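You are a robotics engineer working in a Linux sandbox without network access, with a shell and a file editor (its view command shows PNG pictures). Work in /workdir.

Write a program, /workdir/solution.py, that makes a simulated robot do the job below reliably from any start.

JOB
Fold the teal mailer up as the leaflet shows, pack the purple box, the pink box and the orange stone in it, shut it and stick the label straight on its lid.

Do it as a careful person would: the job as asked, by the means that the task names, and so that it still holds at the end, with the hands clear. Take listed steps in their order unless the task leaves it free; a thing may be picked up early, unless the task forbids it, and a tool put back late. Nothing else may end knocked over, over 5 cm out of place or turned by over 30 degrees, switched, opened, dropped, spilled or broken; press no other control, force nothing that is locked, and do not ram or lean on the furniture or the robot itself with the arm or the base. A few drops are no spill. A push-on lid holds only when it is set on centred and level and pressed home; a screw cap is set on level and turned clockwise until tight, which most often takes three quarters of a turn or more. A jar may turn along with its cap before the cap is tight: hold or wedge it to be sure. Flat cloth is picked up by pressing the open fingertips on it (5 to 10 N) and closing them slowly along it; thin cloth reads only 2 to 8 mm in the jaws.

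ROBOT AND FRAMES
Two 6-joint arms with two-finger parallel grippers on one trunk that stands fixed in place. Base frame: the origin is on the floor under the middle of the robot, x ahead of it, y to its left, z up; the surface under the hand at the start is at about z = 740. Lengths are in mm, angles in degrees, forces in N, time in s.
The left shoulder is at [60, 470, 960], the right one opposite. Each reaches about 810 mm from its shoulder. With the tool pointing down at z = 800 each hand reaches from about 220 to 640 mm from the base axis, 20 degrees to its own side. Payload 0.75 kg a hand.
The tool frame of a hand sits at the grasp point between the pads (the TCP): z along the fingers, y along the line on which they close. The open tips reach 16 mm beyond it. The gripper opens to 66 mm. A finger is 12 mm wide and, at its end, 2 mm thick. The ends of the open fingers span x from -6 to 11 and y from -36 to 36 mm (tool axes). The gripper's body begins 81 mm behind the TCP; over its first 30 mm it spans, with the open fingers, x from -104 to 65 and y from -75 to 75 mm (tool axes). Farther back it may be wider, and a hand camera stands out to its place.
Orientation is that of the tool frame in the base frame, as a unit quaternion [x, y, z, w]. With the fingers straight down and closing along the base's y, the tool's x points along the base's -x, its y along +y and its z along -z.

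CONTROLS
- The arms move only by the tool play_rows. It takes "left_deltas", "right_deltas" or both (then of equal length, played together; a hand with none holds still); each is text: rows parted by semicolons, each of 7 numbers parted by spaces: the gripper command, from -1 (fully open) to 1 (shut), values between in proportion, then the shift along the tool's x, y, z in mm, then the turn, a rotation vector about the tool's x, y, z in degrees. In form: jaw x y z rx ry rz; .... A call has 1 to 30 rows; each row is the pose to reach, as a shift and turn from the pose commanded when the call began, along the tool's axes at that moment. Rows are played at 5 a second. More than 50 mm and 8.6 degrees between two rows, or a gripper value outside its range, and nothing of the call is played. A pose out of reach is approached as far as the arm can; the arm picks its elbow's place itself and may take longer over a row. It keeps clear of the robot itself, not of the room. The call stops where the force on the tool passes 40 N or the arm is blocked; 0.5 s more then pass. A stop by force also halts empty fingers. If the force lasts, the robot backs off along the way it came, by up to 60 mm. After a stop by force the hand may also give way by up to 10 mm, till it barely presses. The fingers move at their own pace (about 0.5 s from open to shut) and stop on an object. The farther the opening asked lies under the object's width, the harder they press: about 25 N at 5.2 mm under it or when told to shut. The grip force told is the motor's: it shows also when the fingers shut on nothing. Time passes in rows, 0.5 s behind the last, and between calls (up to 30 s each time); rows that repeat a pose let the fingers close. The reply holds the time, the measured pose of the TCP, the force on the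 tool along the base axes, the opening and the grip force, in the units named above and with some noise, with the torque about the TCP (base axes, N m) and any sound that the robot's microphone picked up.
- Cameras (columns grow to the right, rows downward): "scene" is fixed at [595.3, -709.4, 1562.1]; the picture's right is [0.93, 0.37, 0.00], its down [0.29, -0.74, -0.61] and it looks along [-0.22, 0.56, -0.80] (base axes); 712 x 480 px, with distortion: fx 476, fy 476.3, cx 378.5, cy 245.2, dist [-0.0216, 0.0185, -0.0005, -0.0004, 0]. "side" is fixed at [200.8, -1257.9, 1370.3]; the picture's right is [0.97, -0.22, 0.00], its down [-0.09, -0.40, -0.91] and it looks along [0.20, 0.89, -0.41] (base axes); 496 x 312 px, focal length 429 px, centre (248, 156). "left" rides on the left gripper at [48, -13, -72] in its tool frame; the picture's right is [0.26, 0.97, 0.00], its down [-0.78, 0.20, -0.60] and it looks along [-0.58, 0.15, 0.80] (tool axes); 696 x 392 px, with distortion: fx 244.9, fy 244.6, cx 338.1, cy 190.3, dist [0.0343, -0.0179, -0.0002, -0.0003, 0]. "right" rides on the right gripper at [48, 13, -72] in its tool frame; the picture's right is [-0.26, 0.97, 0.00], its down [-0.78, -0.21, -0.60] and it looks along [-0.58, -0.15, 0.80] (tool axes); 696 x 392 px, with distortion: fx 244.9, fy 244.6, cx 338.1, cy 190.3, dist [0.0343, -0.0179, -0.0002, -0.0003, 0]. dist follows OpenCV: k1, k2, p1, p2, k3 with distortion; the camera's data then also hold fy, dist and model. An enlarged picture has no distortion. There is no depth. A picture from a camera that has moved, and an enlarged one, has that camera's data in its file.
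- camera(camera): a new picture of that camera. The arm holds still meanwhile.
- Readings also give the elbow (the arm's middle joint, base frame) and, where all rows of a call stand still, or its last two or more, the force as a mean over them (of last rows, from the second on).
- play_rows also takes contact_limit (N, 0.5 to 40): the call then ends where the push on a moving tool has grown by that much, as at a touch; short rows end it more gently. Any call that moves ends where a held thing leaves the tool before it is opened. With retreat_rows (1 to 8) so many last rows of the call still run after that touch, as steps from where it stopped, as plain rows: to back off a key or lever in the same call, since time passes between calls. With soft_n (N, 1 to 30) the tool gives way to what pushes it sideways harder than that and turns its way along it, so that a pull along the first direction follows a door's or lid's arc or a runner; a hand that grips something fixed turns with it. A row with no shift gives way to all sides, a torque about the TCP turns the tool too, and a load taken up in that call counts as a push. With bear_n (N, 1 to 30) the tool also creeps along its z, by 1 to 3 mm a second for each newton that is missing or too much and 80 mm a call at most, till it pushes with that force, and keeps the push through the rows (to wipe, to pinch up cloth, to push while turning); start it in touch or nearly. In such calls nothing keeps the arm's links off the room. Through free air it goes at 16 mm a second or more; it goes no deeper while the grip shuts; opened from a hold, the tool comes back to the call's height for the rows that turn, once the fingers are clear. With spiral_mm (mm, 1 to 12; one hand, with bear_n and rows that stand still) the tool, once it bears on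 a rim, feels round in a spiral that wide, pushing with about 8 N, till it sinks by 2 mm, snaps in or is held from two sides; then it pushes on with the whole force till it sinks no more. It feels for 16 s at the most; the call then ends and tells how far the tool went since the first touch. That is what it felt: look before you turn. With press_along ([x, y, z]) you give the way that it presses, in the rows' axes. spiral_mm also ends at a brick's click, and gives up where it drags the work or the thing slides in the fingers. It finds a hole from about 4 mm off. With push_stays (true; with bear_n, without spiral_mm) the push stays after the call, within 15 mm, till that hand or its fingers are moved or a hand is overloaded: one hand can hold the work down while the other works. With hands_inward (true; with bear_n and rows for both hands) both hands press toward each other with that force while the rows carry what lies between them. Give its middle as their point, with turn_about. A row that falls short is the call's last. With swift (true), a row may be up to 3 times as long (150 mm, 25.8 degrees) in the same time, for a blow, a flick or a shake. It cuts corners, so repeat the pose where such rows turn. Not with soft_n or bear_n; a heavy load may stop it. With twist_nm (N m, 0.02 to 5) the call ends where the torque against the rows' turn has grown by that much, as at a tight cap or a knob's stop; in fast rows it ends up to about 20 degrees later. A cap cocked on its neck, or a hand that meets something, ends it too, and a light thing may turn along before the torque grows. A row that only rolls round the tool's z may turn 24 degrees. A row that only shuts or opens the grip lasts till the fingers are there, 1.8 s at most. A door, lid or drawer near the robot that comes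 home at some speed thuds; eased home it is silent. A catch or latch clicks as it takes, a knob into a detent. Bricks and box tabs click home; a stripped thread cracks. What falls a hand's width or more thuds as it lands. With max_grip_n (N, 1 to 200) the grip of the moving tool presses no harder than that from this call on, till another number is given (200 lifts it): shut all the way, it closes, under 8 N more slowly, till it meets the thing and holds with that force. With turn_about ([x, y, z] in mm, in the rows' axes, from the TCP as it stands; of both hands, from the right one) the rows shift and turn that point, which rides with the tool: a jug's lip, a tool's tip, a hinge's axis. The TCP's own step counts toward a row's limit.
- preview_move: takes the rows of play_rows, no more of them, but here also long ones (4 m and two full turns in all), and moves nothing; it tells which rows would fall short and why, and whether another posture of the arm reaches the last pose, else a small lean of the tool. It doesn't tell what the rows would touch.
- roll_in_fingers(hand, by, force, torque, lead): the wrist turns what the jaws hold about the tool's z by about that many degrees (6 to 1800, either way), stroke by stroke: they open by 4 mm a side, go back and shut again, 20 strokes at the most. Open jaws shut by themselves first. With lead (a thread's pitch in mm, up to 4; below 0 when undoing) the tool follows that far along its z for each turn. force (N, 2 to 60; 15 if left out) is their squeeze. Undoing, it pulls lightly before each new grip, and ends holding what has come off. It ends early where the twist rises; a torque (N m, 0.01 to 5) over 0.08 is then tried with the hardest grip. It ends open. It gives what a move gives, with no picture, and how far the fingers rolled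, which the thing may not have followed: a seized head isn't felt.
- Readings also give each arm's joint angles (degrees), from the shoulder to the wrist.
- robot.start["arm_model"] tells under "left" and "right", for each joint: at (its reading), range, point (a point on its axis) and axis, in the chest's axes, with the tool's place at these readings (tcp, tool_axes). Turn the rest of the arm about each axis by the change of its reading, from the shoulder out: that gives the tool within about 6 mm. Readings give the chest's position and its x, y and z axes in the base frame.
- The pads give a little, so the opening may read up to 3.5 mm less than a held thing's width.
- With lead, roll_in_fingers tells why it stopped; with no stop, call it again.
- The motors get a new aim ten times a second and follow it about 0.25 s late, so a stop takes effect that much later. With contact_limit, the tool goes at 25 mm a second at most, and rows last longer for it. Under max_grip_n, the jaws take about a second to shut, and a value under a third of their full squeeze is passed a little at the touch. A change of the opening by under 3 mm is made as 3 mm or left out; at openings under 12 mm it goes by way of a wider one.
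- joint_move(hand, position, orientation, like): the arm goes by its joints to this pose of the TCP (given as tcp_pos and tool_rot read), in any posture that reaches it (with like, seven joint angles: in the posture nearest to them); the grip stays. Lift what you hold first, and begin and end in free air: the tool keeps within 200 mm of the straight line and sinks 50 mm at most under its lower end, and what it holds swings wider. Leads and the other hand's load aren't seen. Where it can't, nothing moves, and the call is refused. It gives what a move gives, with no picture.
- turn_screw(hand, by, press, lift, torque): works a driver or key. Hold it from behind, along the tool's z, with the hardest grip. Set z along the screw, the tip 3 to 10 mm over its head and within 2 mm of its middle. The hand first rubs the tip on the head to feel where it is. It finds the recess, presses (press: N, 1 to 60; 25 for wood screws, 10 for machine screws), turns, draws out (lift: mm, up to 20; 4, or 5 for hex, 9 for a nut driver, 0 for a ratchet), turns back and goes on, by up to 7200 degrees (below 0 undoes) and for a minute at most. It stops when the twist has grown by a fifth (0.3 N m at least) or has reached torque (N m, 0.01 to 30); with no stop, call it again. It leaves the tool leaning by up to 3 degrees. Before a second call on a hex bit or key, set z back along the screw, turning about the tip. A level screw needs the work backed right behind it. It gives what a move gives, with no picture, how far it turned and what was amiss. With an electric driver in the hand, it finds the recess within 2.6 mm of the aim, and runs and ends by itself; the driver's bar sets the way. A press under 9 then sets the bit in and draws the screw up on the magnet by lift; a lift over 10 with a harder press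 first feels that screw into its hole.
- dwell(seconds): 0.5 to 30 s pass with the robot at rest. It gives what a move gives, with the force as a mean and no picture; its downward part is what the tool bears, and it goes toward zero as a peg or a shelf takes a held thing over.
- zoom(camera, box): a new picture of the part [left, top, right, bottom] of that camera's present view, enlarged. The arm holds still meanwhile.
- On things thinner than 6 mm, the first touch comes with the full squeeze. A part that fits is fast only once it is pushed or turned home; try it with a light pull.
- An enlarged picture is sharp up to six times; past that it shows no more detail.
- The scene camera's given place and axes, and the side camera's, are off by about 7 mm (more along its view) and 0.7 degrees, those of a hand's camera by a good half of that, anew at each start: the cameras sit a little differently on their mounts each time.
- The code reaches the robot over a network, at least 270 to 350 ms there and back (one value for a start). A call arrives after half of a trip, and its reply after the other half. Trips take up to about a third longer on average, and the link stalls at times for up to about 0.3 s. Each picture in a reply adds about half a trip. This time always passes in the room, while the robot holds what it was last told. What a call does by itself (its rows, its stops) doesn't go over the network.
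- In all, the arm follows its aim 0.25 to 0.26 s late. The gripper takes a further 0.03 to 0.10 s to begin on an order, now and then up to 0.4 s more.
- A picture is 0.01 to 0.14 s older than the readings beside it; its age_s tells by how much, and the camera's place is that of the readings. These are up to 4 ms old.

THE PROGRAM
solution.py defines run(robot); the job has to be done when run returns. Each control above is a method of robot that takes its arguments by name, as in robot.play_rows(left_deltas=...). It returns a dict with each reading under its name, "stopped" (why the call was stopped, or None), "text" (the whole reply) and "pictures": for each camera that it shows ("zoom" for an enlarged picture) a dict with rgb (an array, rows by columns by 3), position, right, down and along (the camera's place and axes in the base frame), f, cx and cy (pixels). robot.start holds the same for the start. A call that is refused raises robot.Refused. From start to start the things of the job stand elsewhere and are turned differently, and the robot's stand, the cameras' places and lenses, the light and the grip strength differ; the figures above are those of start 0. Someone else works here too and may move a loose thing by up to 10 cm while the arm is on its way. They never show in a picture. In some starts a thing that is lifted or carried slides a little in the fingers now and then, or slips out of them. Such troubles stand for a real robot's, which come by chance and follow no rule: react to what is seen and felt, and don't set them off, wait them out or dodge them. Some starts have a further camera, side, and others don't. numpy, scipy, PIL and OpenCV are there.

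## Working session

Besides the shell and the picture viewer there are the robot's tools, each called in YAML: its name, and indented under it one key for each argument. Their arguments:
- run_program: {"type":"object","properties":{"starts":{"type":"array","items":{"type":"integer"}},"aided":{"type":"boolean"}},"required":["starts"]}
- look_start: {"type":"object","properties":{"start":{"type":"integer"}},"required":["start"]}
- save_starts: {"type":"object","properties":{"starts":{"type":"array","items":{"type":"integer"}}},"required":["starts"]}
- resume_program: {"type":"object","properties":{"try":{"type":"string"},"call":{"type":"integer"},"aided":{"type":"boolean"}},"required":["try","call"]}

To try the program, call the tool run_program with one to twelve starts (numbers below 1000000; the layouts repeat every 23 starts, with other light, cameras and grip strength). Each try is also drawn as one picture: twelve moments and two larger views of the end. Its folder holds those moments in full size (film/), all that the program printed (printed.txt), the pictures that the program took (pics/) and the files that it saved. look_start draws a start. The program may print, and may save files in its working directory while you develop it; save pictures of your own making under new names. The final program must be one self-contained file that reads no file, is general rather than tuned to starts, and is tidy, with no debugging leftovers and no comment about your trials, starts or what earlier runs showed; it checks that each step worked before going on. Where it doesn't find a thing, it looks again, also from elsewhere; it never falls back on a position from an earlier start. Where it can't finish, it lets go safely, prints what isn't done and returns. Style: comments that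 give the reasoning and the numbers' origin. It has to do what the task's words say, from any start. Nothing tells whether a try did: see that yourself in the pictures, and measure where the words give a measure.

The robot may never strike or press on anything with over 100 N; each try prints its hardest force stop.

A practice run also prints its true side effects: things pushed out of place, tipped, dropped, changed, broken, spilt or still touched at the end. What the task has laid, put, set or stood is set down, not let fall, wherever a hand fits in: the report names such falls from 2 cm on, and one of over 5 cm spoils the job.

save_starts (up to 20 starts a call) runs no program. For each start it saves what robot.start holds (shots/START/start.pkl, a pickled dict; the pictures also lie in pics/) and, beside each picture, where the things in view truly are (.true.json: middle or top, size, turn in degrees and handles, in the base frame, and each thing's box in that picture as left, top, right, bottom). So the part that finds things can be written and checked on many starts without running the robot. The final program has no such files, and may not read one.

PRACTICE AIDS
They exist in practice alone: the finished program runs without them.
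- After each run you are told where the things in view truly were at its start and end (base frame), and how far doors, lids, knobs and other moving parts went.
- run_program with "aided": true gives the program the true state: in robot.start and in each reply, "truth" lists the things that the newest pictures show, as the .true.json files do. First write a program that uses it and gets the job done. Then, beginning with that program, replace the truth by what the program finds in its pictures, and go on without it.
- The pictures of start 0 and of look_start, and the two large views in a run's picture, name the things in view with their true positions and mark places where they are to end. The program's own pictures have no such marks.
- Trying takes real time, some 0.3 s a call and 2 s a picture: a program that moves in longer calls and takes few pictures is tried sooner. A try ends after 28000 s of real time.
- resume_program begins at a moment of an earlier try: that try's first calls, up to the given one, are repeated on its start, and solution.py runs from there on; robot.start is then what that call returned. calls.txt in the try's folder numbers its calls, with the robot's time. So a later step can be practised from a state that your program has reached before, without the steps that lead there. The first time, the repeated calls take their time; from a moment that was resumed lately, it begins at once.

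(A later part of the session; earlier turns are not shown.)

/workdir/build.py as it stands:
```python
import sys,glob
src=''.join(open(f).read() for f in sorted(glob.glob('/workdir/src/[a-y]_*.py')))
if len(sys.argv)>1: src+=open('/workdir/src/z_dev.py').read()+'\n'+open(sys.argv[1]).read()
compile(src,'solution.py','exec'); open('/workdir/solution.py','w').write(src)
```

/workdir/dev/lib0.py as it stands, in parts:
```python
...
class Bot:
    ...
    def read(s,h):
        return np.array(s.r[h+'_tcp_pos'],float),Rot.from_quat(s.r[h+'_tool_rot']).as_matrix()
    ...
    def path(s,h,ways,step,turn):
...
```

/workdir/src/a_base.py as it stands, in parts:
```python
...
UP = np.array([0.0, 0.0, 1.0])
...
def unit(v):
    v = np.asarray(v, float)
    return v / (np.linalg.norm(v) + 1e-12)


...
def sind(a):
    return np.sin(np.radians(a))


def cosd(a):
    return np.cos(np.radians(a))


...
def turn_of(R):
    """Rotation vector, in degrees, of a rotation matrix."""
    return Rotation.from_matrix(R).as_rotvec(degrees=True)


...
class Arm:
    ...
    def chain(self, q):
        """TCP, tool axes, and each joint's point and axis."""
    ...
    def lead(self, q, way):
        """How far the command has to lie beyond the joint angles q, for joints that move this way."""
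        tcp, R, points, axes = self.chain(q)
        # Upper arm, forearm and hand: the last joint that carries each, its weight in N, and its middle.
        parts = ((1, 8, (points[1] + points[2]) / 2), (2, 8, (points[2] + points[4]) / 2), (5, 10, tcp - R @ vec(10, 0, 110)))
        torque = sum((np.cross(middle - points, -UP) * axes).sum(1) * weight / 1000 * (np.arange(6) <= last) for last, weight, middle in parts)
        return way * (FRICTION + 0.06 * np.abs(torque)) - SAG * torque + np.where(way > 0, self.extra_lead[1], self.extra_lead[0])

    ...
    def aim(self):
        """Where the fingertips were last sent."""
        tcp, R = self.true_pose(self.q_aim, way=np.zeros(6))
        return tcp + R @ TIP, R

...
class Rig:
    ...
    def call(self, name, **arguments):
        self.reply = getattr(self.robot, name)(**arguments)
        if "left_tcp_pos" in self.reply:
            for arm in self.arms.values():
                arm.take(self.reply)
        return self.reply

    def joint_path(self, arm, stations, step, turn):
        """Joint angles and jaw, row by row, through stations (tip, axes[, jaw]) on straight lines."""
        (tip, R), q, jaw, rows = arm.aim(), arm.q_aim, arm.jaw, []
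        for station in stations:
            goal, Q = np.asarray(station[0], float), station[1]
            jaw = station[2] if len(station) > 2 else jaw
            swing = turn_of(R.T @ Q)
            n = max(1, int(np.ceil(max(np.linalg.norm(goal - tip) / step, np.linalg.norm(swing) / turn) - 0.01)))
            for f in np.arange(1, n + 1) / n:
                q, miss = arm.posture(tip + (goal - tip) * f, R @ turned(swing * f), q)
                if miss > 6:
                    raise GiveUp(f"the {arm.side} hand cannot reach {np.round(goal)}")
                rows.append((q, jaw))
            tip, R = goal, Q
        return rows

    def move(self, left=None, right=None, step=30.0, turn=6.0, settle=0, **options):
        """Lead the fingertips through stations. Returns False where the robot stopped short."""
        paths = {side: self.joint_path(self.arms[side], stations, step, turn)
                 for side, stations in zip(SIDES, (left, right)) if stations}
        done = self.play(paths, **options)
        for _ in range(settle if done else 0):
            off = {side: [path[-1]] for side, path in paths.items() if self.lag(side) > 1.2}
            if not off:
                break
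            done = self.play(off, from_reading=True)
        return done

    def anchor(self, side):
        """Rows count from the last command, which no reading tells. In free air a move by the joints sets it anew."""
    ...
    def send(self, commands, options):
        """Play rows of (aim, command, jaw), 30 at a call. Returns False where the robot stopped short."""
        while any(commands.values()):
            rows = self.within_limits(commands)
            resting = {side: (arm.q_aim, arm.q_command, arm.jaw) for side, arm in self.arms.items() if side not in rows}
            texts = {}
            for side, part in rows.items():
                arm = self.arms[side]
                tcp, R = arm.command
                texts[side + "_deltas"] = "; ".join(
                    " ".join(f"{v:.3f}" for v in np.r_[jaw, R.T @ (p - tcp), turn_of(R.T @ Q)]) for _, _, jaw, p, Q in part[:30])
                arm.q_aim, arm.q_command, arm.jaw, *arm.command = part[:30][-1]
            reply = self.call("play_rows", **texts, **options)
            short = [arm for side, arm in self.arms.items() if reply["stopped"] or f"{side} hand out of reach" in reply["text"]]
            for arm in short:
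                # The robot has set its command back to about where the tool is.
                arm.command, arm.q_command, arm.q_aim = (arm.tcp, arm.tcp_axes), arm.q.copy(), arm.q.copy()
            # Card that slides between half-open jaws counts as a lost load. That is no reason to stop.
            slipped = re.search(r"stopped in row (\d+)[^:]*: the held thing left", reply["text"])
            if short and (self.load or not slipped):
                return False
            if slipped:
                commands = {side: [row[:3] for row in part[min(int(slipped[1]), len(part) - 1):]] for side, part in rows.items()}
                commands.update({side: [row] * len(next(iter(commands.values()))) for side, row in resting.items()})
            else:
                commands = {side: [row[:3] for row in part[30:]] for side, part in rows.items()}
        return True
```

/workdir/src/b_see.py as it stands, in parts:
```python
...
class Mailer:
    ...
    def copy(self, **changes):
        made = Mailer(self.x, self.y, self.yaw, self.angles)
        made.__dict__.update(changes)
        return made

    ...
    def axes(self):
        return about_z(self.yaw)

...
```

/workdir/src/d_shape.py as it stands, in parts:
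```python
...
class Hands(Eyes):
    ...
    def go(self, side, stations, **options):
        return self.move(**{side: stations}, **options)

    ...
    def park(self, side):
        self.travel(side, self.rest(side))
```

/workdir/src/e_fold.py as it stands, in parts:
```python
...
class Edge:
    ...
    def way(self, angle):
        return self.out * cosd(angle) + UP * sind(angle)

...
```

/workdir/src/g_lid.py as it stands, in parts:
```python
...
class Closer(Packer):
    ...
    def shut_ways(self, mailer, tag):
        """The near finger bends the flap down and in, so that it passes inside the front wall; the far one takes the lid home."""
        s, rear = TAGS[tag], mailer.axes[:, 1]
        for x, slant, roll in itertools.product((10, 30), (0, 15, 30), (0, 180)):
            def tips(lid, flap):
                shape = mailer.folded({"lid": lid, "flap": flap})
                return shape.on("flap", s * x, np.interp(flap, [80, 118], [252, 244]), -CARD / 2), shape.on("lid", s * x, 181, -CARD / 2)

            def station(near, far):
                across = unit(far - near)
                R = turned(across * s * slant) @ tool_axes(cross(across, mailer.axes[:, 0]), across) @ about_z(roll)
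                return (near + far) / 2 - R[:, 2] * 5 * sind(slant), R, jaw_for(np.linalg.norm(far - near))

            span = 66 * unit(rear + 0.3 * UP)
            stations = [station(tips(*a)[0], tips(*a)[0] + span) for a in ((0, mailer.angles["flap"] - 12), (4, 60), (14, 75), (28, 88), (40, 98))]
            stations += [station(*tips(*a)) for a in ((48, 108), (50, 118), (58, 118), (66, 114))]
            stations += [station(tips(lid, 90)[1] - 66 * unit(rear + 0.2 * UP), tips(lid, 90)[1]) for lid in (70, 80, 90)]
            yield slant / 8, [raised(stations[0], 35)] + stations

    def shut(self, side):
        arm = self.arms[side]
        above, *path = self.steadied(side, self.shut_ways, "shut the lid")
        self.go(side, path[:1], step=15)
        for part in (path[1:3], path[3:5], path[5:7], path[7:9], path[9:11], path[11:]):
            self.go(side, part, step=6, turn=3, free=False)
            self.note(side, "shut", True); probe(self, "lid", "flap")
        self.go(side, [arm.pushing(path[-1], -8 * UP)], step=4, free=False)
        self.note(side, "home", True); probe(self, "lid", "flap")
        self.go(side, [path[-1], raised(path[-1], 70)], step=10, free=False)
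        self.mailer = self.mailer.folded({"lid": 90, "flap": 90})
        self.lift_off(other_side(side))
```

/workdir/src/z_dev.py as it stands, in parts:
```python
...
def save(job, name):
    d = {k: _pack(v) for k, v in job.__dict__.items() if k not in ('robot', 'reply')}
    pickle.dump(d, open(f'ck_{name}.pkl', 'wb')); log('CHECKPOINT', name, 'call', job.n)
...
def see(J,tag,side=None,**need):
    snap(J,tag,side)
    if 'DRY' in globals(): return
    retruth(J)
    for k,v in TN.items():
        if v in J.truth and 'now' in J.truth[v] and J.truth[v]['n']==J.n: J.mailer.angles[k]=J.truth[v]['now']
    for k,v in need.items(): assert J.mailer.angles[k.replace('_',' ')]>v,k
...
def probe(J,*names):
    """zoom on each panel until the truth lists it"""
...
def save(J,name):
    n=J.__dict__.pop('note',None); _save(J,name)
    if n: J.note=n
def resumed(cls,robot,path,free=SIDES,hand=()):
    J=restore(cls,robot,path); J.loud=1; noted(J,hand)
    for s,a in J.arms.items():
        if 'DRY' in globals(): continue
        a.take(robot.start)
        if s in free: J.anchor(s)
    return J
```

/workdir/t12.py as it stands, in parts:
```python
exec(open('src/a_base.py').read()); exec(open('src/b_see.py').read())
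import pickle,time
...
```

```bash
cd /workdir && cat src/z_dev.py; cat src/f_pack.py
```

```text
# ---------------------------------------------------------------- development only
import pickle, os, time, traceback
np.set_printoptions(precision=1, suppress=True, linewidth=220)
LOG = open('log.txt', 'a', buffering=1)
def log(*a): print(*a, file=LOG)
_call = Rig.call
def _counted(self, name, **k):
    r = _call(self, name, **k)
    self.n = getattr(self, 'n', 0) + 1
    odd=[l for l in r['text'].split('\n') if l.strip() and not l.startswith(('left_', 'right_', 'chest', 't:')) and 'allow a turn' not in l]
    if odd and name not in ('camera','zoom') and (r.get('stopped') or any(w in r['text'] for w in ('out of reach','micro','sound','click','thud','heard')) or getattr(self,'loud',0)): log('  !', self.n, odd, {k:v for k,v in r.items() if 'sound' in k or 'hear' in k})
    if 'truth' in r:
        self.truth = getattr(self, 'truth', {})
        for t in r['truth']: self.truth[t['name'].replace('teal mailer ', '')] = dict(t, n=self.n)
    return r
Rig.call = _counted
def _pack(v):
    if type(v).__name__ in globals() and isinstance(globals()[type(v).__name__],type) and type(v).__module__==_pack.__module__: return ('__obj',type(v).__name__,_pack(v.__dict__))
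    if isinstance(v,dict): return {k:_pack(x) for k,x in v.items()}
    if type(v) in (list,tuple): return type(v)(_pack(x) for x in v)
    return v
def _unpack(v):
    if type(v) is tuple and len(v)==3 and isinstance(v[0],str) and v[0]=='__obj':
        o=globals()[v[1]].__new__(globals()[v[1]]); o.__dict__.update(_unpack(v[2])); return o
    if isinstance(v,dict): return {k:_unpack(x) for k,x in v.items()}
    if type(v) in (list,tuple): return type(v)(_unpack(x) for x in v)
    return v
def save(job, name):
    d = {k: _pack(v) for k, v in job.__dict__.items() if k not in ('robot', 'reply')}
    pickle.dump(d, open(f'ck_{name}.pkl', 'wb')); log('CHECKPOINT', name, 'call', job.n)
def restore(cls, robot, path):
    d = _unpack(pickle.load(open('/workdir/runs/' + path, 'rb'))); job = cls.__new__(cls); job.__dict__.update(d); job.robot = robot; job.reply = robot.start
    for s, a in d['arms'].items():
        if isinstance(a,dict): job.arms[s] = Arm.__new__(Arm); job.arms[s].extra_lead = np.zeros((2, 6)); job.arms[s].__dict__.update(a)
    if isinstance(d['mailer'],dict): job.mailer = Mailer(0, 0, 0); job.mailer.__dict__.update(d['mailer'])
    return job
def angles(job, tag=''):
    T = job.truth; m = T.get('teal mailer')
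    log(job.n, tag, 'T:', m['centre'], m['yaw'], m['tilt'], {k.replace('left ', 'L').replace('right ', 'R').replace(' wall', ''): round(t['now']) for k, t in T.items() if 'now' in t and t['n'] == job.n and abs(t['now']-job.__dict__.setdefault('told',{}).get(k,0)) > 1.5})
    job.__dict__.setdefault('told',{}).update({k:t['now'] for k,t in T.items() if 'now' in t and t['n']==job.n and abs(t['now']-job.told.get(k,0))>1.5})
def snap(job, tag='', side=None, centre=None, size=200):
    if side: v = job.look(side)
    else:
        if not hasattr(job, 'scene0'): w = job.look('scene'); job.scene0 = (w.p, w.R, w.f, w.centre)
        p, R, f, c = job.scene0; q = ((job.mailer.at(0, 20, 40) if centre is None else centre) - p) @ R; u = q[:2] / q[2] * f + c; h = size * f[0] / q[2]
        v = job.look('scene', [max(0, u[0] - h), max(0, u[1] - h * .7), min(712, u[0] + h), min(480, u[1] + h * .7)])
    os.makedirs('s', exist_ok=True); cv2.imwrite(f's/{job.n:04d}_{tag}.png', v.rgb[..., ::-1])
    if hasattr(job, 'truth'): angles(job, tag)
    return v
def state(job, side, tag=''):
    a = job.arms[side]; t, R = a.tip()
    log(job.n, tag, side[0], 'tip', job.mailer.local(t), 'lag', job.mailer.axes.T @ (t - a.aim()[0]), 'F', job.mailer.axes.T @ a.force, 'q', a.q.round(), 'o', a.opening)
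def H(J, z, y): return J.mailer.axes @ tool_axes(z, y)
def F(J, p, R, which=0, o=0): return (J.mailer.at(*p) - which * o / 2 * R[:, 1], R, jaw_for(o))
def retruth(J):
    m=J.truth['teal mailer']; J.mailer.x,J.mailer.y=m['centre'][:2]; J.mailer.yaw=m['yaw']
def pick(J,side,p,z,y):
    """of the two rolls, the one with the wrist nearest its middle"""
    a=J.arms[side]; best=None
    for s in (1,-1):
        R=H(J,z,s*np.array(y,float)); q,m=a.posture(J.mailer.at(*p),R,a.q)
        c=m*50+abs(q[5])
        if best is None or c<best[0]: best=(c,R)
    return best[1]

def face(J,z,x):
    z=unit(z); return H(J,z,cross(z,np.array(x,float)))

def note(J,side,tag,pic=False):
    a=J.arms[side]; t,R=a.tip(); m=J.mailer
    A,B=sorted((m.local(t+s*R[:,1]*a.opening/2) for s in (1,-1)),key=lambda p:-np.hypot(*p[:2])); o=J.arms['left' if side=='right' else 'right']
    log(J.n,tag,'A',A,'B',B,'aimz',round(a.aim()[0][2]-740,1),'F',m.axes.T@a.force,'o',a.opening,J.reply.get(side+'_gripper_force'),'other',round(np.linalg.norm(o.force)))
    if pic: snap(J,tag,side)
Folder.note=note
def peer(J,side,eye,target,roll,q0):
    a=J.arms[side]; al=unit(target-eye)
    r=unit(cross(al,UP)); C=np.column_stack([r,cross(al,r),al])@about_z(roll); R=C@a.lens_axes.T
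    tip=eye-R@a.lens+R@TIP; q,m=a.posture(tip+UP*100,R,np.array(q0,float)); assert m<2
    J.play({side:[(a.q_aim+(q-a.q_aim)*f,-1) for f in np.linspace(0,1,30)[1:]]}); J.go(side,[(tip,R)],settle=1)
def closeup(J,side,point,size,tag):
    a=J.arms[side]; p,R=a.camera_pose(a.q); q=(point-p)@R; u=q[:2]/q[2]*245+(338,190); h=size*245/q[2]
    h=min(h,340); u=np.clip(u,(h,h*.56),(696-h,392-h*.56)); v=J.look(side,[u[0]-h,u[1]-h*.56,u[0]+h,u[1]+h*.56]); os.makedirs('s',exist_ok=True)
    im=v.rgb[..., ::-1]
    if v.R[2,1]>0: im=im[::-1,::-1]
    cv2.imwrite(f's/{J.n:04d}_{tag}.png',im); angles(J,tag)
TN={'front':'front wall','back':'back wall','lid':'lid','flap':'tuck flap'}
for t,w in (('L','left'),('R','right')):
    TN.update({f'front ear {t}':f'{w} front ear',f'back ear {t}':f'{w} back ear',f'outer {t}':f'{w} outer wall',f'top {t}':f'{w} wall top',f'inner {t}':f'{w} inner wall',f'wing {t}':f'{w} lid wing'})
def see(J,tag,side=None,**need):
    snap(J,tag,side)
    if 'DRY' in globals(): return
    retruth(J)
    for k,v in TN.items():
        if v in J.truth and 'now' in J.truth[v] and J.truth[v]['n']==J.n: J.mailer.angles[k]=J.truth[v]['now']
    for k,v in need.items(): assert J.mailer.angles[k.replace('_',' ')]>v,k
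def brief(J,side,st):
    q,room=J.arms[side].postures(st); R=J.mailer.axes.T@st[1][1]
    return f"{side[0]} room {room.min():.0f} at {J.mailer.local(st[1][0]).round()} z {R[:,2].round(2).tolist()} x {R[:,0].round(1).tolist()}"
def report(J,side,cost,work,hold): log('   plan',round(cost,1),brief(J,side,work),'|',brief(J,other_side(side),hold))
Hands.report=report
_choose=Hands.choose
def _logged(self,side,options,around,purpose):
    st=_choose(self,side,options,around,purpose); log('   plan',purpose,brief(self,side,st),'gap',round(min(around.clearance(s) for s in some(st))),'n',len(st)); return st
Hands.choose=_logged
def true_things(J,layout):
    T=pickle.load(open('/workdir/truths.pkl','rb'))[layout]; l=T['label']; c=vec(*l['centre'])+about_z(l['yaw'])[:,1]*37
    J.things={'feeder':Thing((*c[:2],778),l['yaw'],(120,118,76)),'label':Thing((*l['centre'][:2],812),l['yaw'],(100,92,8))}
    for n,size in GOODS.items():
        t=getattr(J,'truth',{}).get(n,T[n]); J.things[n]=Thing(t['centre'],t['yaw']+90*(n=='orange stone'),size)
def why(J,side,options,around,top=12):
    a=J.arms[side]; rows=[]
    for k,(c,st) in enumerate(options):
        q,room=a.postures(st); gaps=[]
        for s in st:
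            palm,f=hand_points(s); h=np.vstack([palm,f])
            g={'table':palm[:,2].min()-743,'plate':plate_distance(h),'card':hand_distance(s,around.points),'thing':min([t.distance(h).min() for t in around.things]+[99]),'hand':min([min(hand_distance(o,h),hand_distance(s,np.vstack(hand_points(o))))-4 for o in around.others]+[99])}
            gaps.append(g)
        w={n:(round(min(g[n] for g in gaps)),int(np.argmin([g[n] for g in gaps]))) for n in gaps[0] if min(g[n] for g in gaps)<20}
        R=J.mailer.axes.T@st[-1][1]
        rows.append((-min([room.min()]+[v[0] for v in w.values()]),k,f"c {c:.0f} room {room.min():.0f}@{room.argmin()} q {q[room.argmin()].round()} z {R[:,2].round(2).tolist()} x {R[:,0].round(1).tolist()} {w}"))
    for r in sorted(rows)[:top]: log(r[1],r[2])
_choose2=Hands.choose
def _why(self,side,options,around,purpose):
    options=list(options)
    try: return _choose2(self,side,options,around,purpose)
    except GiveUp: why(self,side,options,around); raise
Hands.choose=_why

def show(J,*names):
    log('    ',{n:(round(J.truth[TN[n]]['now'],1) if J.truth[TN[n]]['n']==J.n else '-') for n in names if TN[n] in J.truth})
def probe(J,*names):
    """zoom on each panel until the truth lists it"""
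    got={}
    if 'DRY' in globals(): return
    for n in names:
        if n in got: continue
        c=PANELS[n][3].mean(0); w=J.mailer.on(n,*c)
        p,R,f,cc=J.scene0; q=(w-p)@R; u=q[:2]/q[2]*f+cc
        J.look('scene',[u[0]-14,u[1]-10,u[0]+14,u[1]+10])
        got.update({k:round(J.truth[TN[k]]['now'],1) for k in names if TN[k] in J.truth and J.truth[TN[k]]['n']==J.n}); got.setdefault(n,'-')
    log('    ',got); J.mailer.angles.update({k:v for k,v in got.items() if v!='-'})
def noted(J,hand=()):
    def note(side,t,pic=False):
        Folder.note(J,side,t)
        if pic: snap(J,t,side if t in hand else None,centre=J.mailer.at(0,20,70))
    J.note=note
_save=save
def save(J,name):
    n=J.__dict__.pop('note',None); _save(J,name)
    if n: J.note=n
def resumed(cls,robot,path,free=SIDES,hand=()):
    J=restore(cls,robot,path); J.loud=1; noted(J,hand)
    for s,a in J.arms.items():
        if 'DRY' in globals(): continue
        a.take(robot.start)
        if s in free: J.anchor(s)
    return J


# ---------------------------------------------------------------- packing

MIDDLE = vec(385, 0, TABLE)
GOODS = {"orange stone": (83, 53, 18), "pink box": (78, 40, 16), "purple box": (118, 28, 16)}

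# The three do not fit side by side with room for fingers, so the long box goes across the other two.
# All stay clear of the walls, where the lid's wings and flap come down.
# name: X and Y in the mailer, the height of what it lies on, the turn of its long side, the grip in N.
BERTHS = {"orange stone": (-28, 4, CARD, 90, 20), "pink box": (37, 4, CARD, 90, 10), "purple box": (3, 4, CARD + 18, 0, 10)}


class Packer(Folder):
    def berth(self, name):
        x, y, z, turn, _ = BERTHS[name]
        return Thing(self.mailer.at(x, y, z + GOODS[name][2] / 2), self.mailer.yaw + turn, GOODS[name])

    def carry_ways(self, thing, berth):
        """Ways to take a thing across its width and lay it in its berth, tipped a little away from the lid if need be."""
        length, width, height = thing.size
        for slant, lean, roll, along in itertools.product((0, -10, 10, -20, 20, -30, 30), (0, -8, 8), (0, 180), (0, -0.2, 0.2)):
            grip = leaning(vec(0, 1, 0), lean, slant, roll)
            spot = vec(along * length, 0, 5.5 + low_corner(grip, width / 2) - height / 2)
            for spare, end, tip in itertools.product((26, 14), (0, 180), (0, 14)):
                take = (thing.middle + thing.axes @ spot, thing.axes @ grip, jaw_for(width + spare))
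                Q = turned(self.mailer.axes[:, 0] * tip) @ berth.axes @ about_z(end)
                lay = (berth.middle + UP * (np.abs(Q[2]) @ thing.size - height) / 2 + Q @ spot, Q @ grip, jaw_for(width + 6))
                cost = abs(slant) / 8 + 2.5 * abs(lean) + 25 * abs(along) + (26 - spare) / 3 + tip / 3
                yield cost, [raised(take, 70), take, backed(lay, 78), lay]

    def room_round(self, name, thing):
        """The gap, seen from above, between a thing at this place and all else."""
        points = np.vstack([other.solid.points for n, other in self.things.items() if n != name] + [card_points(self.mailer)])
        return min(thing.gap(points), thing.solid.points[:, 0].min() - 175)

    def shove_ways(self, name):
        """Ways to push a thing out of a tight spot with two fingertips, towards the middle of the table."""
        thing = self.things[name]
        for k, s, distance in itertools.product((0, 1), (1, -1), range(40, 200, 30)):
            way = s * thing.axes[:, k]
            rooms = [self.room_round(name, Thing(thing.middle + way * d, thing.yaw, thing.size)) for d in range(10, distance + 1, 10)]
            gain = np.linalg.norm(thing.middle - MIDDLE) - np.linalg.norm(thing.middle + way * distance - MIDDLE)
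            if gain > -15 and min(rooms) > min(0, self.room_round(name, thing) - 4):
                for slant, lean, roll in itertools.product((0, -15, 15, -30, 30), (0, -8, 8), (0, 90, 180, 270)):
                    R = leaning(cross(UP, way), lean, slant, roll)
                    start = thing.middle - way * (thing.size[k] / 2 + 14) + UP * (5 + low_corner(R, 10) - thing.size[2] / 2)
                    stations = [(start + shift, R, SHUT if roll % 180 else jaw_for(16)) for shift in (70 * UP, 0, way * (distance + 9), way * distance, way * distance + 70 * UP)]
                    yield abs(slant) / 8 + abs(lean) / 2 + distance / 10 - gain / 5 - 2 * min(rooms[-1], 60), stations

    def either(self, options, touched):
        """The hand that has the cheaper way, and that way."""
        options = list(options)
        plans = {side: self.best(side, options, self.around(side, touched, others=[]), 10) for side in SIDES}
        side = min(plans, key=lambda side: plans[side][0])
        return side, plans[side][1]

    def shove(self, name):
        side, stations = self.either(self.shove_ways(name), [name])
        if stations is None:
            raise GiveUp(f"the hands have no room at the {name}")
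        self.make_room(side, *stations)
        self.travel(side, stations[0])
        self.go(side, stations[1:], step=12, free=False)
        thing = self.things[name]
        self.things[name] = Thing(thing.middle + stations[3][0] - stations[1][0], thing.yaw, thing.size)
        log('shove', stations[3][0] - stations[1][0])

    def pack(self, name):
        side, stations = self.either(self.carry_ways(self.things[name], self.berth(name)), [name])
        if stations is None:
            return self.shove(name)
        above, take, over, lay = stations
        arm, thing = self.arms[side], self.things.pop(name)
        log(name, side, brief(self, side, [over, lay]))
        self.make_room(side, above, over)
        self.travel(side, above)
        self.go(side, [raised(take, 24)], settle=1)
        self.go(side, [take], step=8)
        self.go(side, [take[:2] + (SHUT,)] * 6, max_grip_n=BERTHS[name][4])
        self.note(side, "grip", True)
        self.load = block((thing.middle - take[0]) @ take[1], take[1].T @ thing.axes, thing.size)
        self.go(side, [raised(take[:2] + (SHUT,), 70)], step=15)
        self.note(side, "lifted", True)
        self.travel(side, over[:2] + (SHUT,))
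        self.go(side, [backed(lay, 25, SHUT)], step=15, settle=1)
        self.note(side, "over", True)
        self.go(side, [lay[:2], arm.pushing(lay[:2], -2 * UP)], step=6, free=False)
        self.note(side, "down")
        self.load = None
        self.go(side, [lay] * 3 + [over], step=15, max_grip_n=200)
        self.things[name] = self.berth(name)
        self.park(side)
        return True
```

```bash
cd /workdir && python3 - <<'E'
import re
p='src/a_base.py'; s=open(p).read()
s=s.replace('''    def joint_path(self, arm, stations, step, turn):
        """Joint angles and jaw, row by row, through stations (tip, axes[, jaw]) on straight lines."""
        (tip, R), q, jaw, rows = arm.aim(), arm.q_aim, arm.jaw, []
        for station in stations:
            goal, Q = np.asarray(station[0], float), station[1]
            jaw = station[2] if len(station) > 2 else jaw
            swing = turn_of(R.T @ Q)
            n = max(1, int(np.ceil(max(np.linalg.norm(goal - tip) / step, np.linalg.norm(swing) / turn) - 0.01)))
''','''    def joint_path(self, arm, stations, step, turn, glide):
        """Joint angles and jaw, row by row, through stations (tip, axes[, jaw]) on straight lines.

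        The jaw takes its new value as the hand sets out for a station, or glides to it on the way."""
        (tip, R), q, jaw, rows = arm.aim(), arm.q_aim, arm.jaw, []
        for station in stations:
            goal, Q = np.asarray(station[0], float), station[1]
            before, jaw = jaw, station[2] if len(station) > 2 else jaw
            swing, spread = turn_of(R.T @ Q), (jaw - before) * glide
            n = max(1, int(np.ceil(max(np.linalg.norm(goal - tip) / step, np.linalg.norm(swing) / turn, 33 * abs(spread) / step) - 0.01)))
''')
s=s.replace("rows.append((q, jaw))\n            tip, R = goal, Q","rows.append((q, jaw - spread * (1 - f)))\n            tip, R = goal, Q")
s=s.replace("step=30.0, turn=6.0, settle=0, **options):","step=30.0, turn=6.0, settle=0, glide=False, **options):")
s=s.replace("self.joint_path(self.arms[side], stations, step, turn)","self.joint_path(self.arms[side], stations, step, turn, glide)")
open(p,'w').write(s)
p='src/g_lid.py'; s=open(p).read()
s=s.replace('''            stations += [station(tips(lid, 90)[1] - 66 * unit(rear + 0.2 * UP), tips(lid, 90)[1]) for lid in (70, 80, 90)]
''','''            stations += [station(tips(lid, 90)[1] - opening * (rear * cosd(lean) + UP * sind(lean)), tips(lid, 90)[1])
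                         for lid, opening, lean in ((73, 40, 24), (81, 46, 14), (90, 50, 8))]
''')
s=s.replace("self.go(side, part, step=6, turn=3, free=False)","self.go(side, part, step=5, turn=3, glide=True, free=False)")
s=s.replace("for part in (path[1:3], path[3:5], path[5:7], path[7:9], path[9:11], path[11:]):","for part in (path[1:7], path[7:9], path[9:10], path[10:11], path[11:]):")
open(p,'w').write(s)
E
cat > x.py <<'E'
def run(robot):
    J=resumed(Closer,robot,'068_start22/ck_flap.pkl')
    see(J,'start')
    J.shut('left'); J.park('left'); J.park('right'); see(J,'shut'); probe(J,'lid','flap'); J.call('dwell',seconds=20); probe(J,'lid','flap'); save(J,'shut')
E
python3 build.py x.py && python3 dry.py 22 | tail -15
```

```text
dry run ok
```

resume_program:
  try: "068_start22"
  call: 364
  aided: true

```text
start 22: the program ran to its end; ended at 971 s after 39 calls; force stops 0; side effects: none; picture: runs/069_start22/film.png
truly, at the start (base frame, mm): teal mailer middle [352.0, -22.0, 741.0], turned -92.0 degrees; purple box middle [481.0, 242.0, 748.0], turned -166.0 degrees; teal mailer inside top [356.0, -22.0, 743.0], turned -92.0 degrees; pink box middle [259.0, -388.0, 748.0], turned -93.0 degrees; orange stone middle [404.0, -512.0, 749.0], turned -100.0 degrees; label middle [342.0, -363.0, 815.0], turned -90.0 degrees; label feeder middle [379.0, -364.0, 777.0], turned -90.0 degrees; teal mailer right inner wall middle [347.0, -209.0, 741.0], turned to 0.0 degrees (shut 90.0, open 0.0); teal mailer front wall middle [271.0, -20.0, 741.0], turned to -0.0 degrees (shut 90.0, open 0.0); teal mailer right wall top middle [348.0, -177.0, 741.0], turned to 0.0 degrees (shut 90.0, open 0.0); teal mailer left front ear middle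 [275.0, 93.0, 741.0], turned to -0.0 degrees (shut 90.0, open 0.0); teal mailer left outer wall middle [355.0, 100.0, 741.0], turned to -0.0 degrees (shut 90.0, open 0.0); teal mailer right outer wall middle [349.0, -145.0, 741.0], turned to -0.0 degrees (shut 90.0, open 0.0); teal mailer left wall top middle [356.0, 133.0, 741.0], turned to 0.0 degrees (shut 90.0, open 0.0); teal mailer right front ear middle [269.0, -133.0, 741.0], turned to -0.0 degrees (shut 90.0, open 0.0); teal mailer back wall middle [434.0, -24.0, 741.0], turned to -0.0 degrees (shut 90.0, open 0.0)
truly, at the end (base frame, mm): teal mailer middle [426.0, 2.0, 741.0], turned -83.0 degrees; purple box middle [431.0, -9.0, 768.0], turned 97.0 degrees; teal mailer inside top [430.0, 2.0, 743.0], turned -83.0 degrees; pink box middle [440.0, -28.0, 751.0], turned 8.0 degrees; orange stone middle [422.0, 34.0, 752.0], turned 101.0 degrees; label middle [342.0, -363.0, 815.0], turned -90.0 degrees; label feeder middle [379.0, -364.0, 777.0], turned -90.0 degrees; teal mailer left lid wing middle [415.0, 83.0, 816.0], turned to 90.6 degrees (shut 90.0, open 0.0); teal mailer left wall top middle [415.0, 91.0, 799.0], turned to 93.0 degrees (shut 90.0, open 0.0); teal mailer right lid wing middle [434.0, -79.0, 816.0], turned to 91.1 degrees (shut 90.0, open 0.0); teal mailer right wall top middle [436.0, -88.0, 799.0], turned to 94.2 degrees (shut 90.0, open 0.0); teal mailer left outer wall middle [415.0, 95.0, 771.0], turned to 89.5 degrees (shut 90.0, open 0.0); teal mailer left inner wall middle [416.0, 88.0, 771.0], turned to 86.3 degrees (shut 90.0, open 0.0); mailer leaflet middle [668.0, -341.0, 873.0], turned -94.0 degrees; teal mailer right outer wall middle [437.0, -91.0, 771.0], turned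 to 89.5 degrees (shut 90.0, open 0.0); teal mailer right inner wall middle [436.0, -84.0, 771.0], turned to 85.1 degrees (shut 90.0, open 0.0)
truly, parts that move: teal mailer right inner wall turns from 90 (shut) to 0 (open) degrees: 0 at the start, 0 to 85.5 on the way, 85.1 at the end; teal mailer front wall turns from 90 (shut) to 0 (open) degrees: -0 at the start, -0 to 89.9 on the way, 89.9 at the end; teal mailer right wall top turns from 90 (shut) to 0 (open) degrees: 0 at the start, 0 to 94.2 on the way, 94.2 at the end; teal mailer left front ear turns from 90 (shut) to 0 (open) degrees: -0 at the start, -0 to -0 on the way, -0 at the end; teal mailer left outer wall turns from 90 (shut) to 0 (open) degrees: -0 at the start, -0 to 89.5 on the way, 89.5 at the end; teal mailer right outer wall turns from 90 (shut) to 0 (open) degrees: -0 at the start, -0 to 89.8 on the way, 89.5 at the end; teal mailer left wall top turns from 90 (shut) to 0 (open) degrees: 0 at the start, 0 to 93.1 on the way, 93 at the end; teal mailer right front ear turns from 90 (shut) to 0 (open) degrees: -0 at the start, -0 to 89.5 on the way, 89.4 at the end
```

```bash
cd /workdir && W=260 ./L 4 400
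```

```text
/workdir/runs/069_start22
367 start T: [426.0, 2.0, 741.0] -83.0 0 {}
   plan 27.8 l room 30 at [-30.  63. 206.] z [0.26, 0.28, -0.93] x [-1.0, 0.1, -0.2] | r room 90 at [ 91. -10.  62.] z [-0.64, 0.0, -0.77] x [0.0, -1.0, -0.0]
372 press A [ 91.7 -11.   60.5] B [ 91.7 -11.   60.5] aimz 35.9 F [-1.6  2.  22.6] o 0.0 22.8 other 8
  ! 375 ['stopped in row 2 (left hand): the held thing left the tool; the commanded pose is now the measured one'] {}
376 shut A [-26.6 -35.2 106.3] B [-26.7  -2.9 119.4] aimz 100.8 F [0.  0.3 0.1] o 34.8 1.6 other 16
377 shut T: [426.0, 2.0, 741.0] -83.0 0 {'lid': 43, 'tuck flap': 109}
     {'lid': 42.7, 'flap': 109.2}
379 shut A [-21.8 -41.6  83.4] B [-22.3 -12.5 105.3] aimz 79.6 F [ 0.1 -3.1  5.6] o 36.4 1.9 other 15
380 shut T: [426.0, 2.0, 741.0] -83.0 0 {'lid': 55, 'tuck flap': 114}
     {'lid': 55.2, 'flap': 114.5}
382 shut A [-21.2 -51.7  82.1] B [-21.1 -15.3  99.2] aimz 74.6 F [-5.5 -3.5  6.3] o 40.2 1.5 other 15
383 shut T: [426.0, 2.0, 741.0] -83.0 0 {'lid': 60, 'tuck flap': 99}
     {'lid': 59.9, 'flap': 98.9}
385 shut A [-22.4 -62.3  75.4] B [-22.3 -17.3  87.3] aimz 67.7 F [-5.8 -4.4  4.2] o 46.6 0.0 other 16
386 shut T: [426.0, 2.0, 741.0] -83.0 0 {'lid': 70, 'tuck flap': 74}
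     {'lid': 69.5, 'flap': 74.4}
388 shut A [-22.3 -66.   69.4] B [-22.  -17.   77.3] aimz 58.9 F [-5.5 -3.8  3.2] o 49.6 0.1 other 16
389 shut T: [426.0, 2.0, 741.0] -83.0 0 {'lid': 78, 'tuck flap': 66}
     {'lid': 77.5, 'flap': 66.3}
391 home A [-25.4 -68.1  61.1] B [-24.7 -18.9  68.6] aimz 46.3 F [4.4 2.  6.3] o 49.8 0.6 other 16
392 home T: [426.0, 2.0, 741.0] -83.0 0 {'lid': 84, 'tuck flap': 57}
     {'lid': 84.5, 'flap': 56.5}
398 shut T: [426.0, 2.0, 741.0] -83.0 0 {}
     {'lid': '-', 'flap': '-'}
     {'lid': '-', 'flap': '-'}
CHECKPOINT shut call 403
```

View /workdir/m.png

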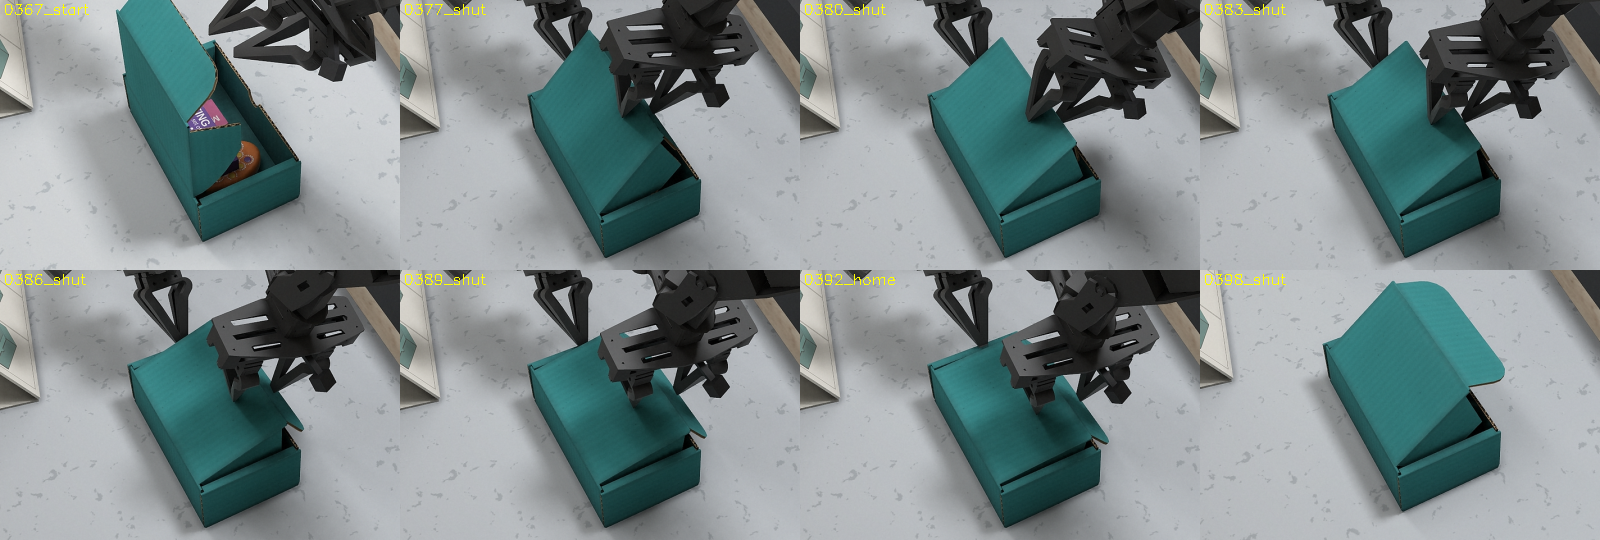

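```bash
cd /workdir && python3 - <<'E'
p='src/a_base.py'; s=open(p).read()
s=s.replace('''                # The robot has set its command back to about where the tool is.
                arm.command, arm.q_command, arm.q_aim = (arm.tcp, arm.tcp_axes), arm.q.copy(), arm.q.copy()
''','''                # The robot has set its command back to where the tool was, and the arm has sagged from there.
                arm.q_aim, arm.q_command = arm.q.copy(), arm.q + arm.lead(arm.q, np.zeros(6))
                arm.command = arm.chain(arm.q_command)[:2]
                self.anchor(arm.side)
''')
s=s.replace('''            short = [arm for side, arm in self.arms.items() if reply["stopped"] or f"{side} hand out of reach" in reply["text"]]
''','''            short = [arm for side, arm in self.arms.items() if reply["stopped"] or f"{side} hand out of reach" in reply["text"]]
''')
open(p,'w').write(s)
p='src/g_lid.py'; s=open(p).read()
s=s.replace('''np.interp(flap, [80, 118], [252, 244])''','''np.interp(lid, [15, 50, 64, 73], [252, 244, 243, 233])''')
s=s.replace("((48, 108), (50, 118), (58, 118), (66, 114))","((48, 108), (50, 118), (58, 118), (66, 114), (73, 104))")
s=s.replace("((73, 40, 24), (81, 46, 14), (90, 50, 8))","((81, 44, 12), (90, 50, 8))")
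open(p,'w').write(s)
E
python3 build.py x.py && python3 dry.py 22 | tail -15
```

```text
dry run ok
```

resume_program:
  try: "068_start22"
  call: 364
  aided: true

```text
start 22: the program ran to its end; ended at 972 s after 41 calls; force stops 0; side effects: none; picture: runs/070_start22/film.png
truly, at the start (base frame, mm): teal mailer middle [352.0, -22.0, 741.0], turned -92.0 degrees; purple box middle [481.0, 242.0, 748.0], turned -166.0 degrees; teal mailer inside top [356.0, -22.0, 743.0], turned -92.0 degrees; pink box middle [259.0, -388.0, 748.0], turned -93.0 degrees; orange stone middle [404.0, -512.0, 749.0], turned -100.0 degrees; label middle [342.0, -363.0, 815.0], turned -90.0 degrees; label feeder middle [379.0, -364.0, 777.0], turned -90.0 degrees; teal mailer right inner wall middle [347.0, -209.0, 741.0], turned to 0.0 degrees (shut 90.0, open 0.0); teal mailer front wall middle [271.0, -20.0, 741.0], turned to -0.0 degrees (shut 90.0, open 0.0); teal mailer right wall top middle [348.0, -177.0, 741.0], turned to 0.0 degrees (shut 90.0, open 0.0); teal mailer left front ear middle [275.0, 93.0, 741.0], turned to -0.0 degrees (shut 90.0, open 0.0); teal mailer left outer wall middle [355.0, 100.0, 741.0], turned to -0.0 degrees (shut 90.0, open 0.0); teal mailer right outer wall middle [349.0, -145.0, 741.0], turned to -0.0 degrees (shut 90.0, open 0.0); teal mailer left wall top middle [356.0, 133.0, 741.0], turned to 0.0 degrees (shut 90.0, open 0.0); teal mailer right front ear middle [269.0, -133.0, 741.0], turned to -0.0 degrees (shut 90.0, open 0.0); teal mailer back wall middle [434.0, -24.0, 741.0], turned to -0.0 degrees (shut 90.0, open 0.0)
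truly, at the end (base frame, mm): teal mailer middle [426.0, 2.0, 741.0], turned -83.0 degrees; purple box middle [431.0, -9.0, 768.0], turned 97.0 degrees; teal mailer inside top [430.0, 2.0, 743.0], turned -83.0 degrees; pink box middle [440.0, -28.0, 751.0], turned 8.0 degrees; orange stone middle [422.0, 34.0, 752.0], turned 101.0 degrees; label middle [342.0, -363.0, 815.0], turned -90.0 degrees; label feeder middle [379.0, -364.0, 777.0], turned -90.0 degrees; teal mailer left wall top middle [415.0, 92.0, 799.0], turned to 93.0 degrees (shut 90.0, open 0.0); teal mailer right wall top middle [436.0, -88.0, 799.0], turned to 94.2 degrees (shut 90.0, open 0.0); teal mailer left outer wall middle [415.0, 95.0, 771.0], turned to 89.5 degrees (shut 90.0, open 0.0); teal mailer right front ear middle [407.0, -91.0, 769.0], turned to 89.4 degrees (shut 90.0, open 0.0); teal mailer left inner wall middle [416.0, 88.0, 771.0], turned to 86.3 degrees (shut 90.0, open 0.0); teal mailer left lid wing middle [417.0, 83.0, 776.0], turned to 90.6 degrees (shut 90.0, open 0.0); mailer leaflet middle [668.0, -341.0, 873.0], turned -94.0 degrees; teal mailer right outer wall middle [437.0, -91.0, 771.0], turned to 89.5 degrees (shut 90.0, open 0.0); teal mailer right inner wall middle [436.0, -84.0, 771.0], turned to 85.1 degrees (shut 90.0, open 0.0)
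truly, parts that move: teal mailer right inner wall turns from 90 (shut) to 0 (open) degrees: 0 at the start, 0 to 85.1 on the way, 85.1 at the end; teal mailer front wall turns from 90 (shut) to 0 (open) degrees: -0 at the start, -0 to 89.5 on the way, 89.3 at the end; teal mailer right wall top turns from 90 (shut) to 0 (open) degrees: 0 at the start, 0 to 94.2 on the way, 94.2 at the end; teal mailer left front ear turns from 90 (shut) to 0 (open) degrees: -0 at the start, -0 to 89.4 on the way, 89.4 at the end; teal mailer left outer wall turns from 90 (shut) to 0 (open) degrees: -0 at the start, -0 to 89.5 on the way, 89.5 at the end; teal mailer right outer wall turns from 90 (shut) to 0 (open) degrees: -0 at the start, -0 to 89.9 on the way, 89.5 at the end; teal mailer left wall top turns from 90 (shut) to 0 (open) degrees: 0 at the start, 0 to 93 on the way, 93 at the end; teal mailer right front ear turns from 90 (shut) to 0 (open) degrees: -0 at the start, -0 to 89.5 on the way, 89.4 at the end
```

```bash
cd /workdir && W=260 ./L 4 400
```

```text
/workdir/runs/070_start22
367 start T: [426.0, 2.0, 741.0] -83.0 0 {}
   plan 23.1 l room 30 at [-30.  63. 206.] z [0.26, 0.28, -0.93] x [-1.0, 0.1, -0.2] | r room 90 at [ 91. -10.  62.] z [-0.64, 0.0, -0.77] x [0.0, -1.0, -0.0]
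372 press A [ 91.9 -11.2  60.7] B [ 91.9 -11.2  60.7] aimz 35.9 F [ 0.1  0.2 24. ] o 0.0 23.1 other 6
  ! 375 ['stopped in row 3 (left hand): the held thing left the tool; the commanded pose is now the measured one'] {}
378 shut A [-28.2 -34.9  99.6] B [-28.2  -3.4 111.9] aimz 100.8 F [3.8 1.1 1.2] o 33.8 2.7 other 20
379 shut T: [426.0, 2.0, 741.0] -83.0 0 {'lid': 47, 'tuck flap': 115}
     {'lid': 46.9, 'flap': 115.0}
381 shut A [-26.8 -44.9  76.1] B [-26.8 -15.6  93.6] aimz 81.7 F [-1.4 -2.2  6.3] o 34.2 3.2 other 23
382 shut T: [426.0, 2.0, 741.0] -83.0 0 {'lid': 64, 'tuck flap': 112}
     {'lid': 63.7, 'flap': 111.3}
384 shut A [-26.7 -50.5  71.4] B [-26.5 -19.6  84.8] aimz 75.9 F [-7.6 -4.7  4.7] o 33.6 1.8 other 24
385 shut T: [426.0, 2.0, 741.0] -83.0 0 {'lid': 72, 'tuck flap': 102}
     {'lid': 72.0, 'flap': 102.4}
387 shut A [-28.  -59.4  66.9] B [-27.8 -16.4  76.3] aimz 68.7 F [-3.1 -2.1  1.8] o 44.0 0.9 other 24
388 shut T: [426.0, 2.0, 741.0] -83.0 0 {'lid': 78, 'tuck flap': 99}
     {'lid': 78.1, 'flap': 99.2}
390 shut A [-28.3 -65.5  59.4] B [-28.3 -15.8  66.8] aimz 58.9 F [-3.6 -2.6  3.1] o 50.2 0.9 other 25
391 shut T: [426.0, 2.0, 741.0] -83.0 0 {'lid': 86, 'tuck flap': 93}
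     {'lid': 86.0, 'flap': 93.4}
393 home A [-31.1 -67.4  52.4] B [-30.6 -17.5  59.6] aimz 46.3 F [ 4.1  2.9 11. ] o 50.4 0.3 other 22
394 home T: [426.0, 2.0, 741.0] -83.0 0 {'lid': 92, 'tuck flap': 88}
     {'lid': 91.5, 'flap': 88.0}
400 shut T: [426.0, 2.0, 741.0] -83.0 0 {}
     {'lid': '-', 'flap': '-'}
     {'lid': '-', 'flap': '-'}
CHECKPOINT shut call 405
```

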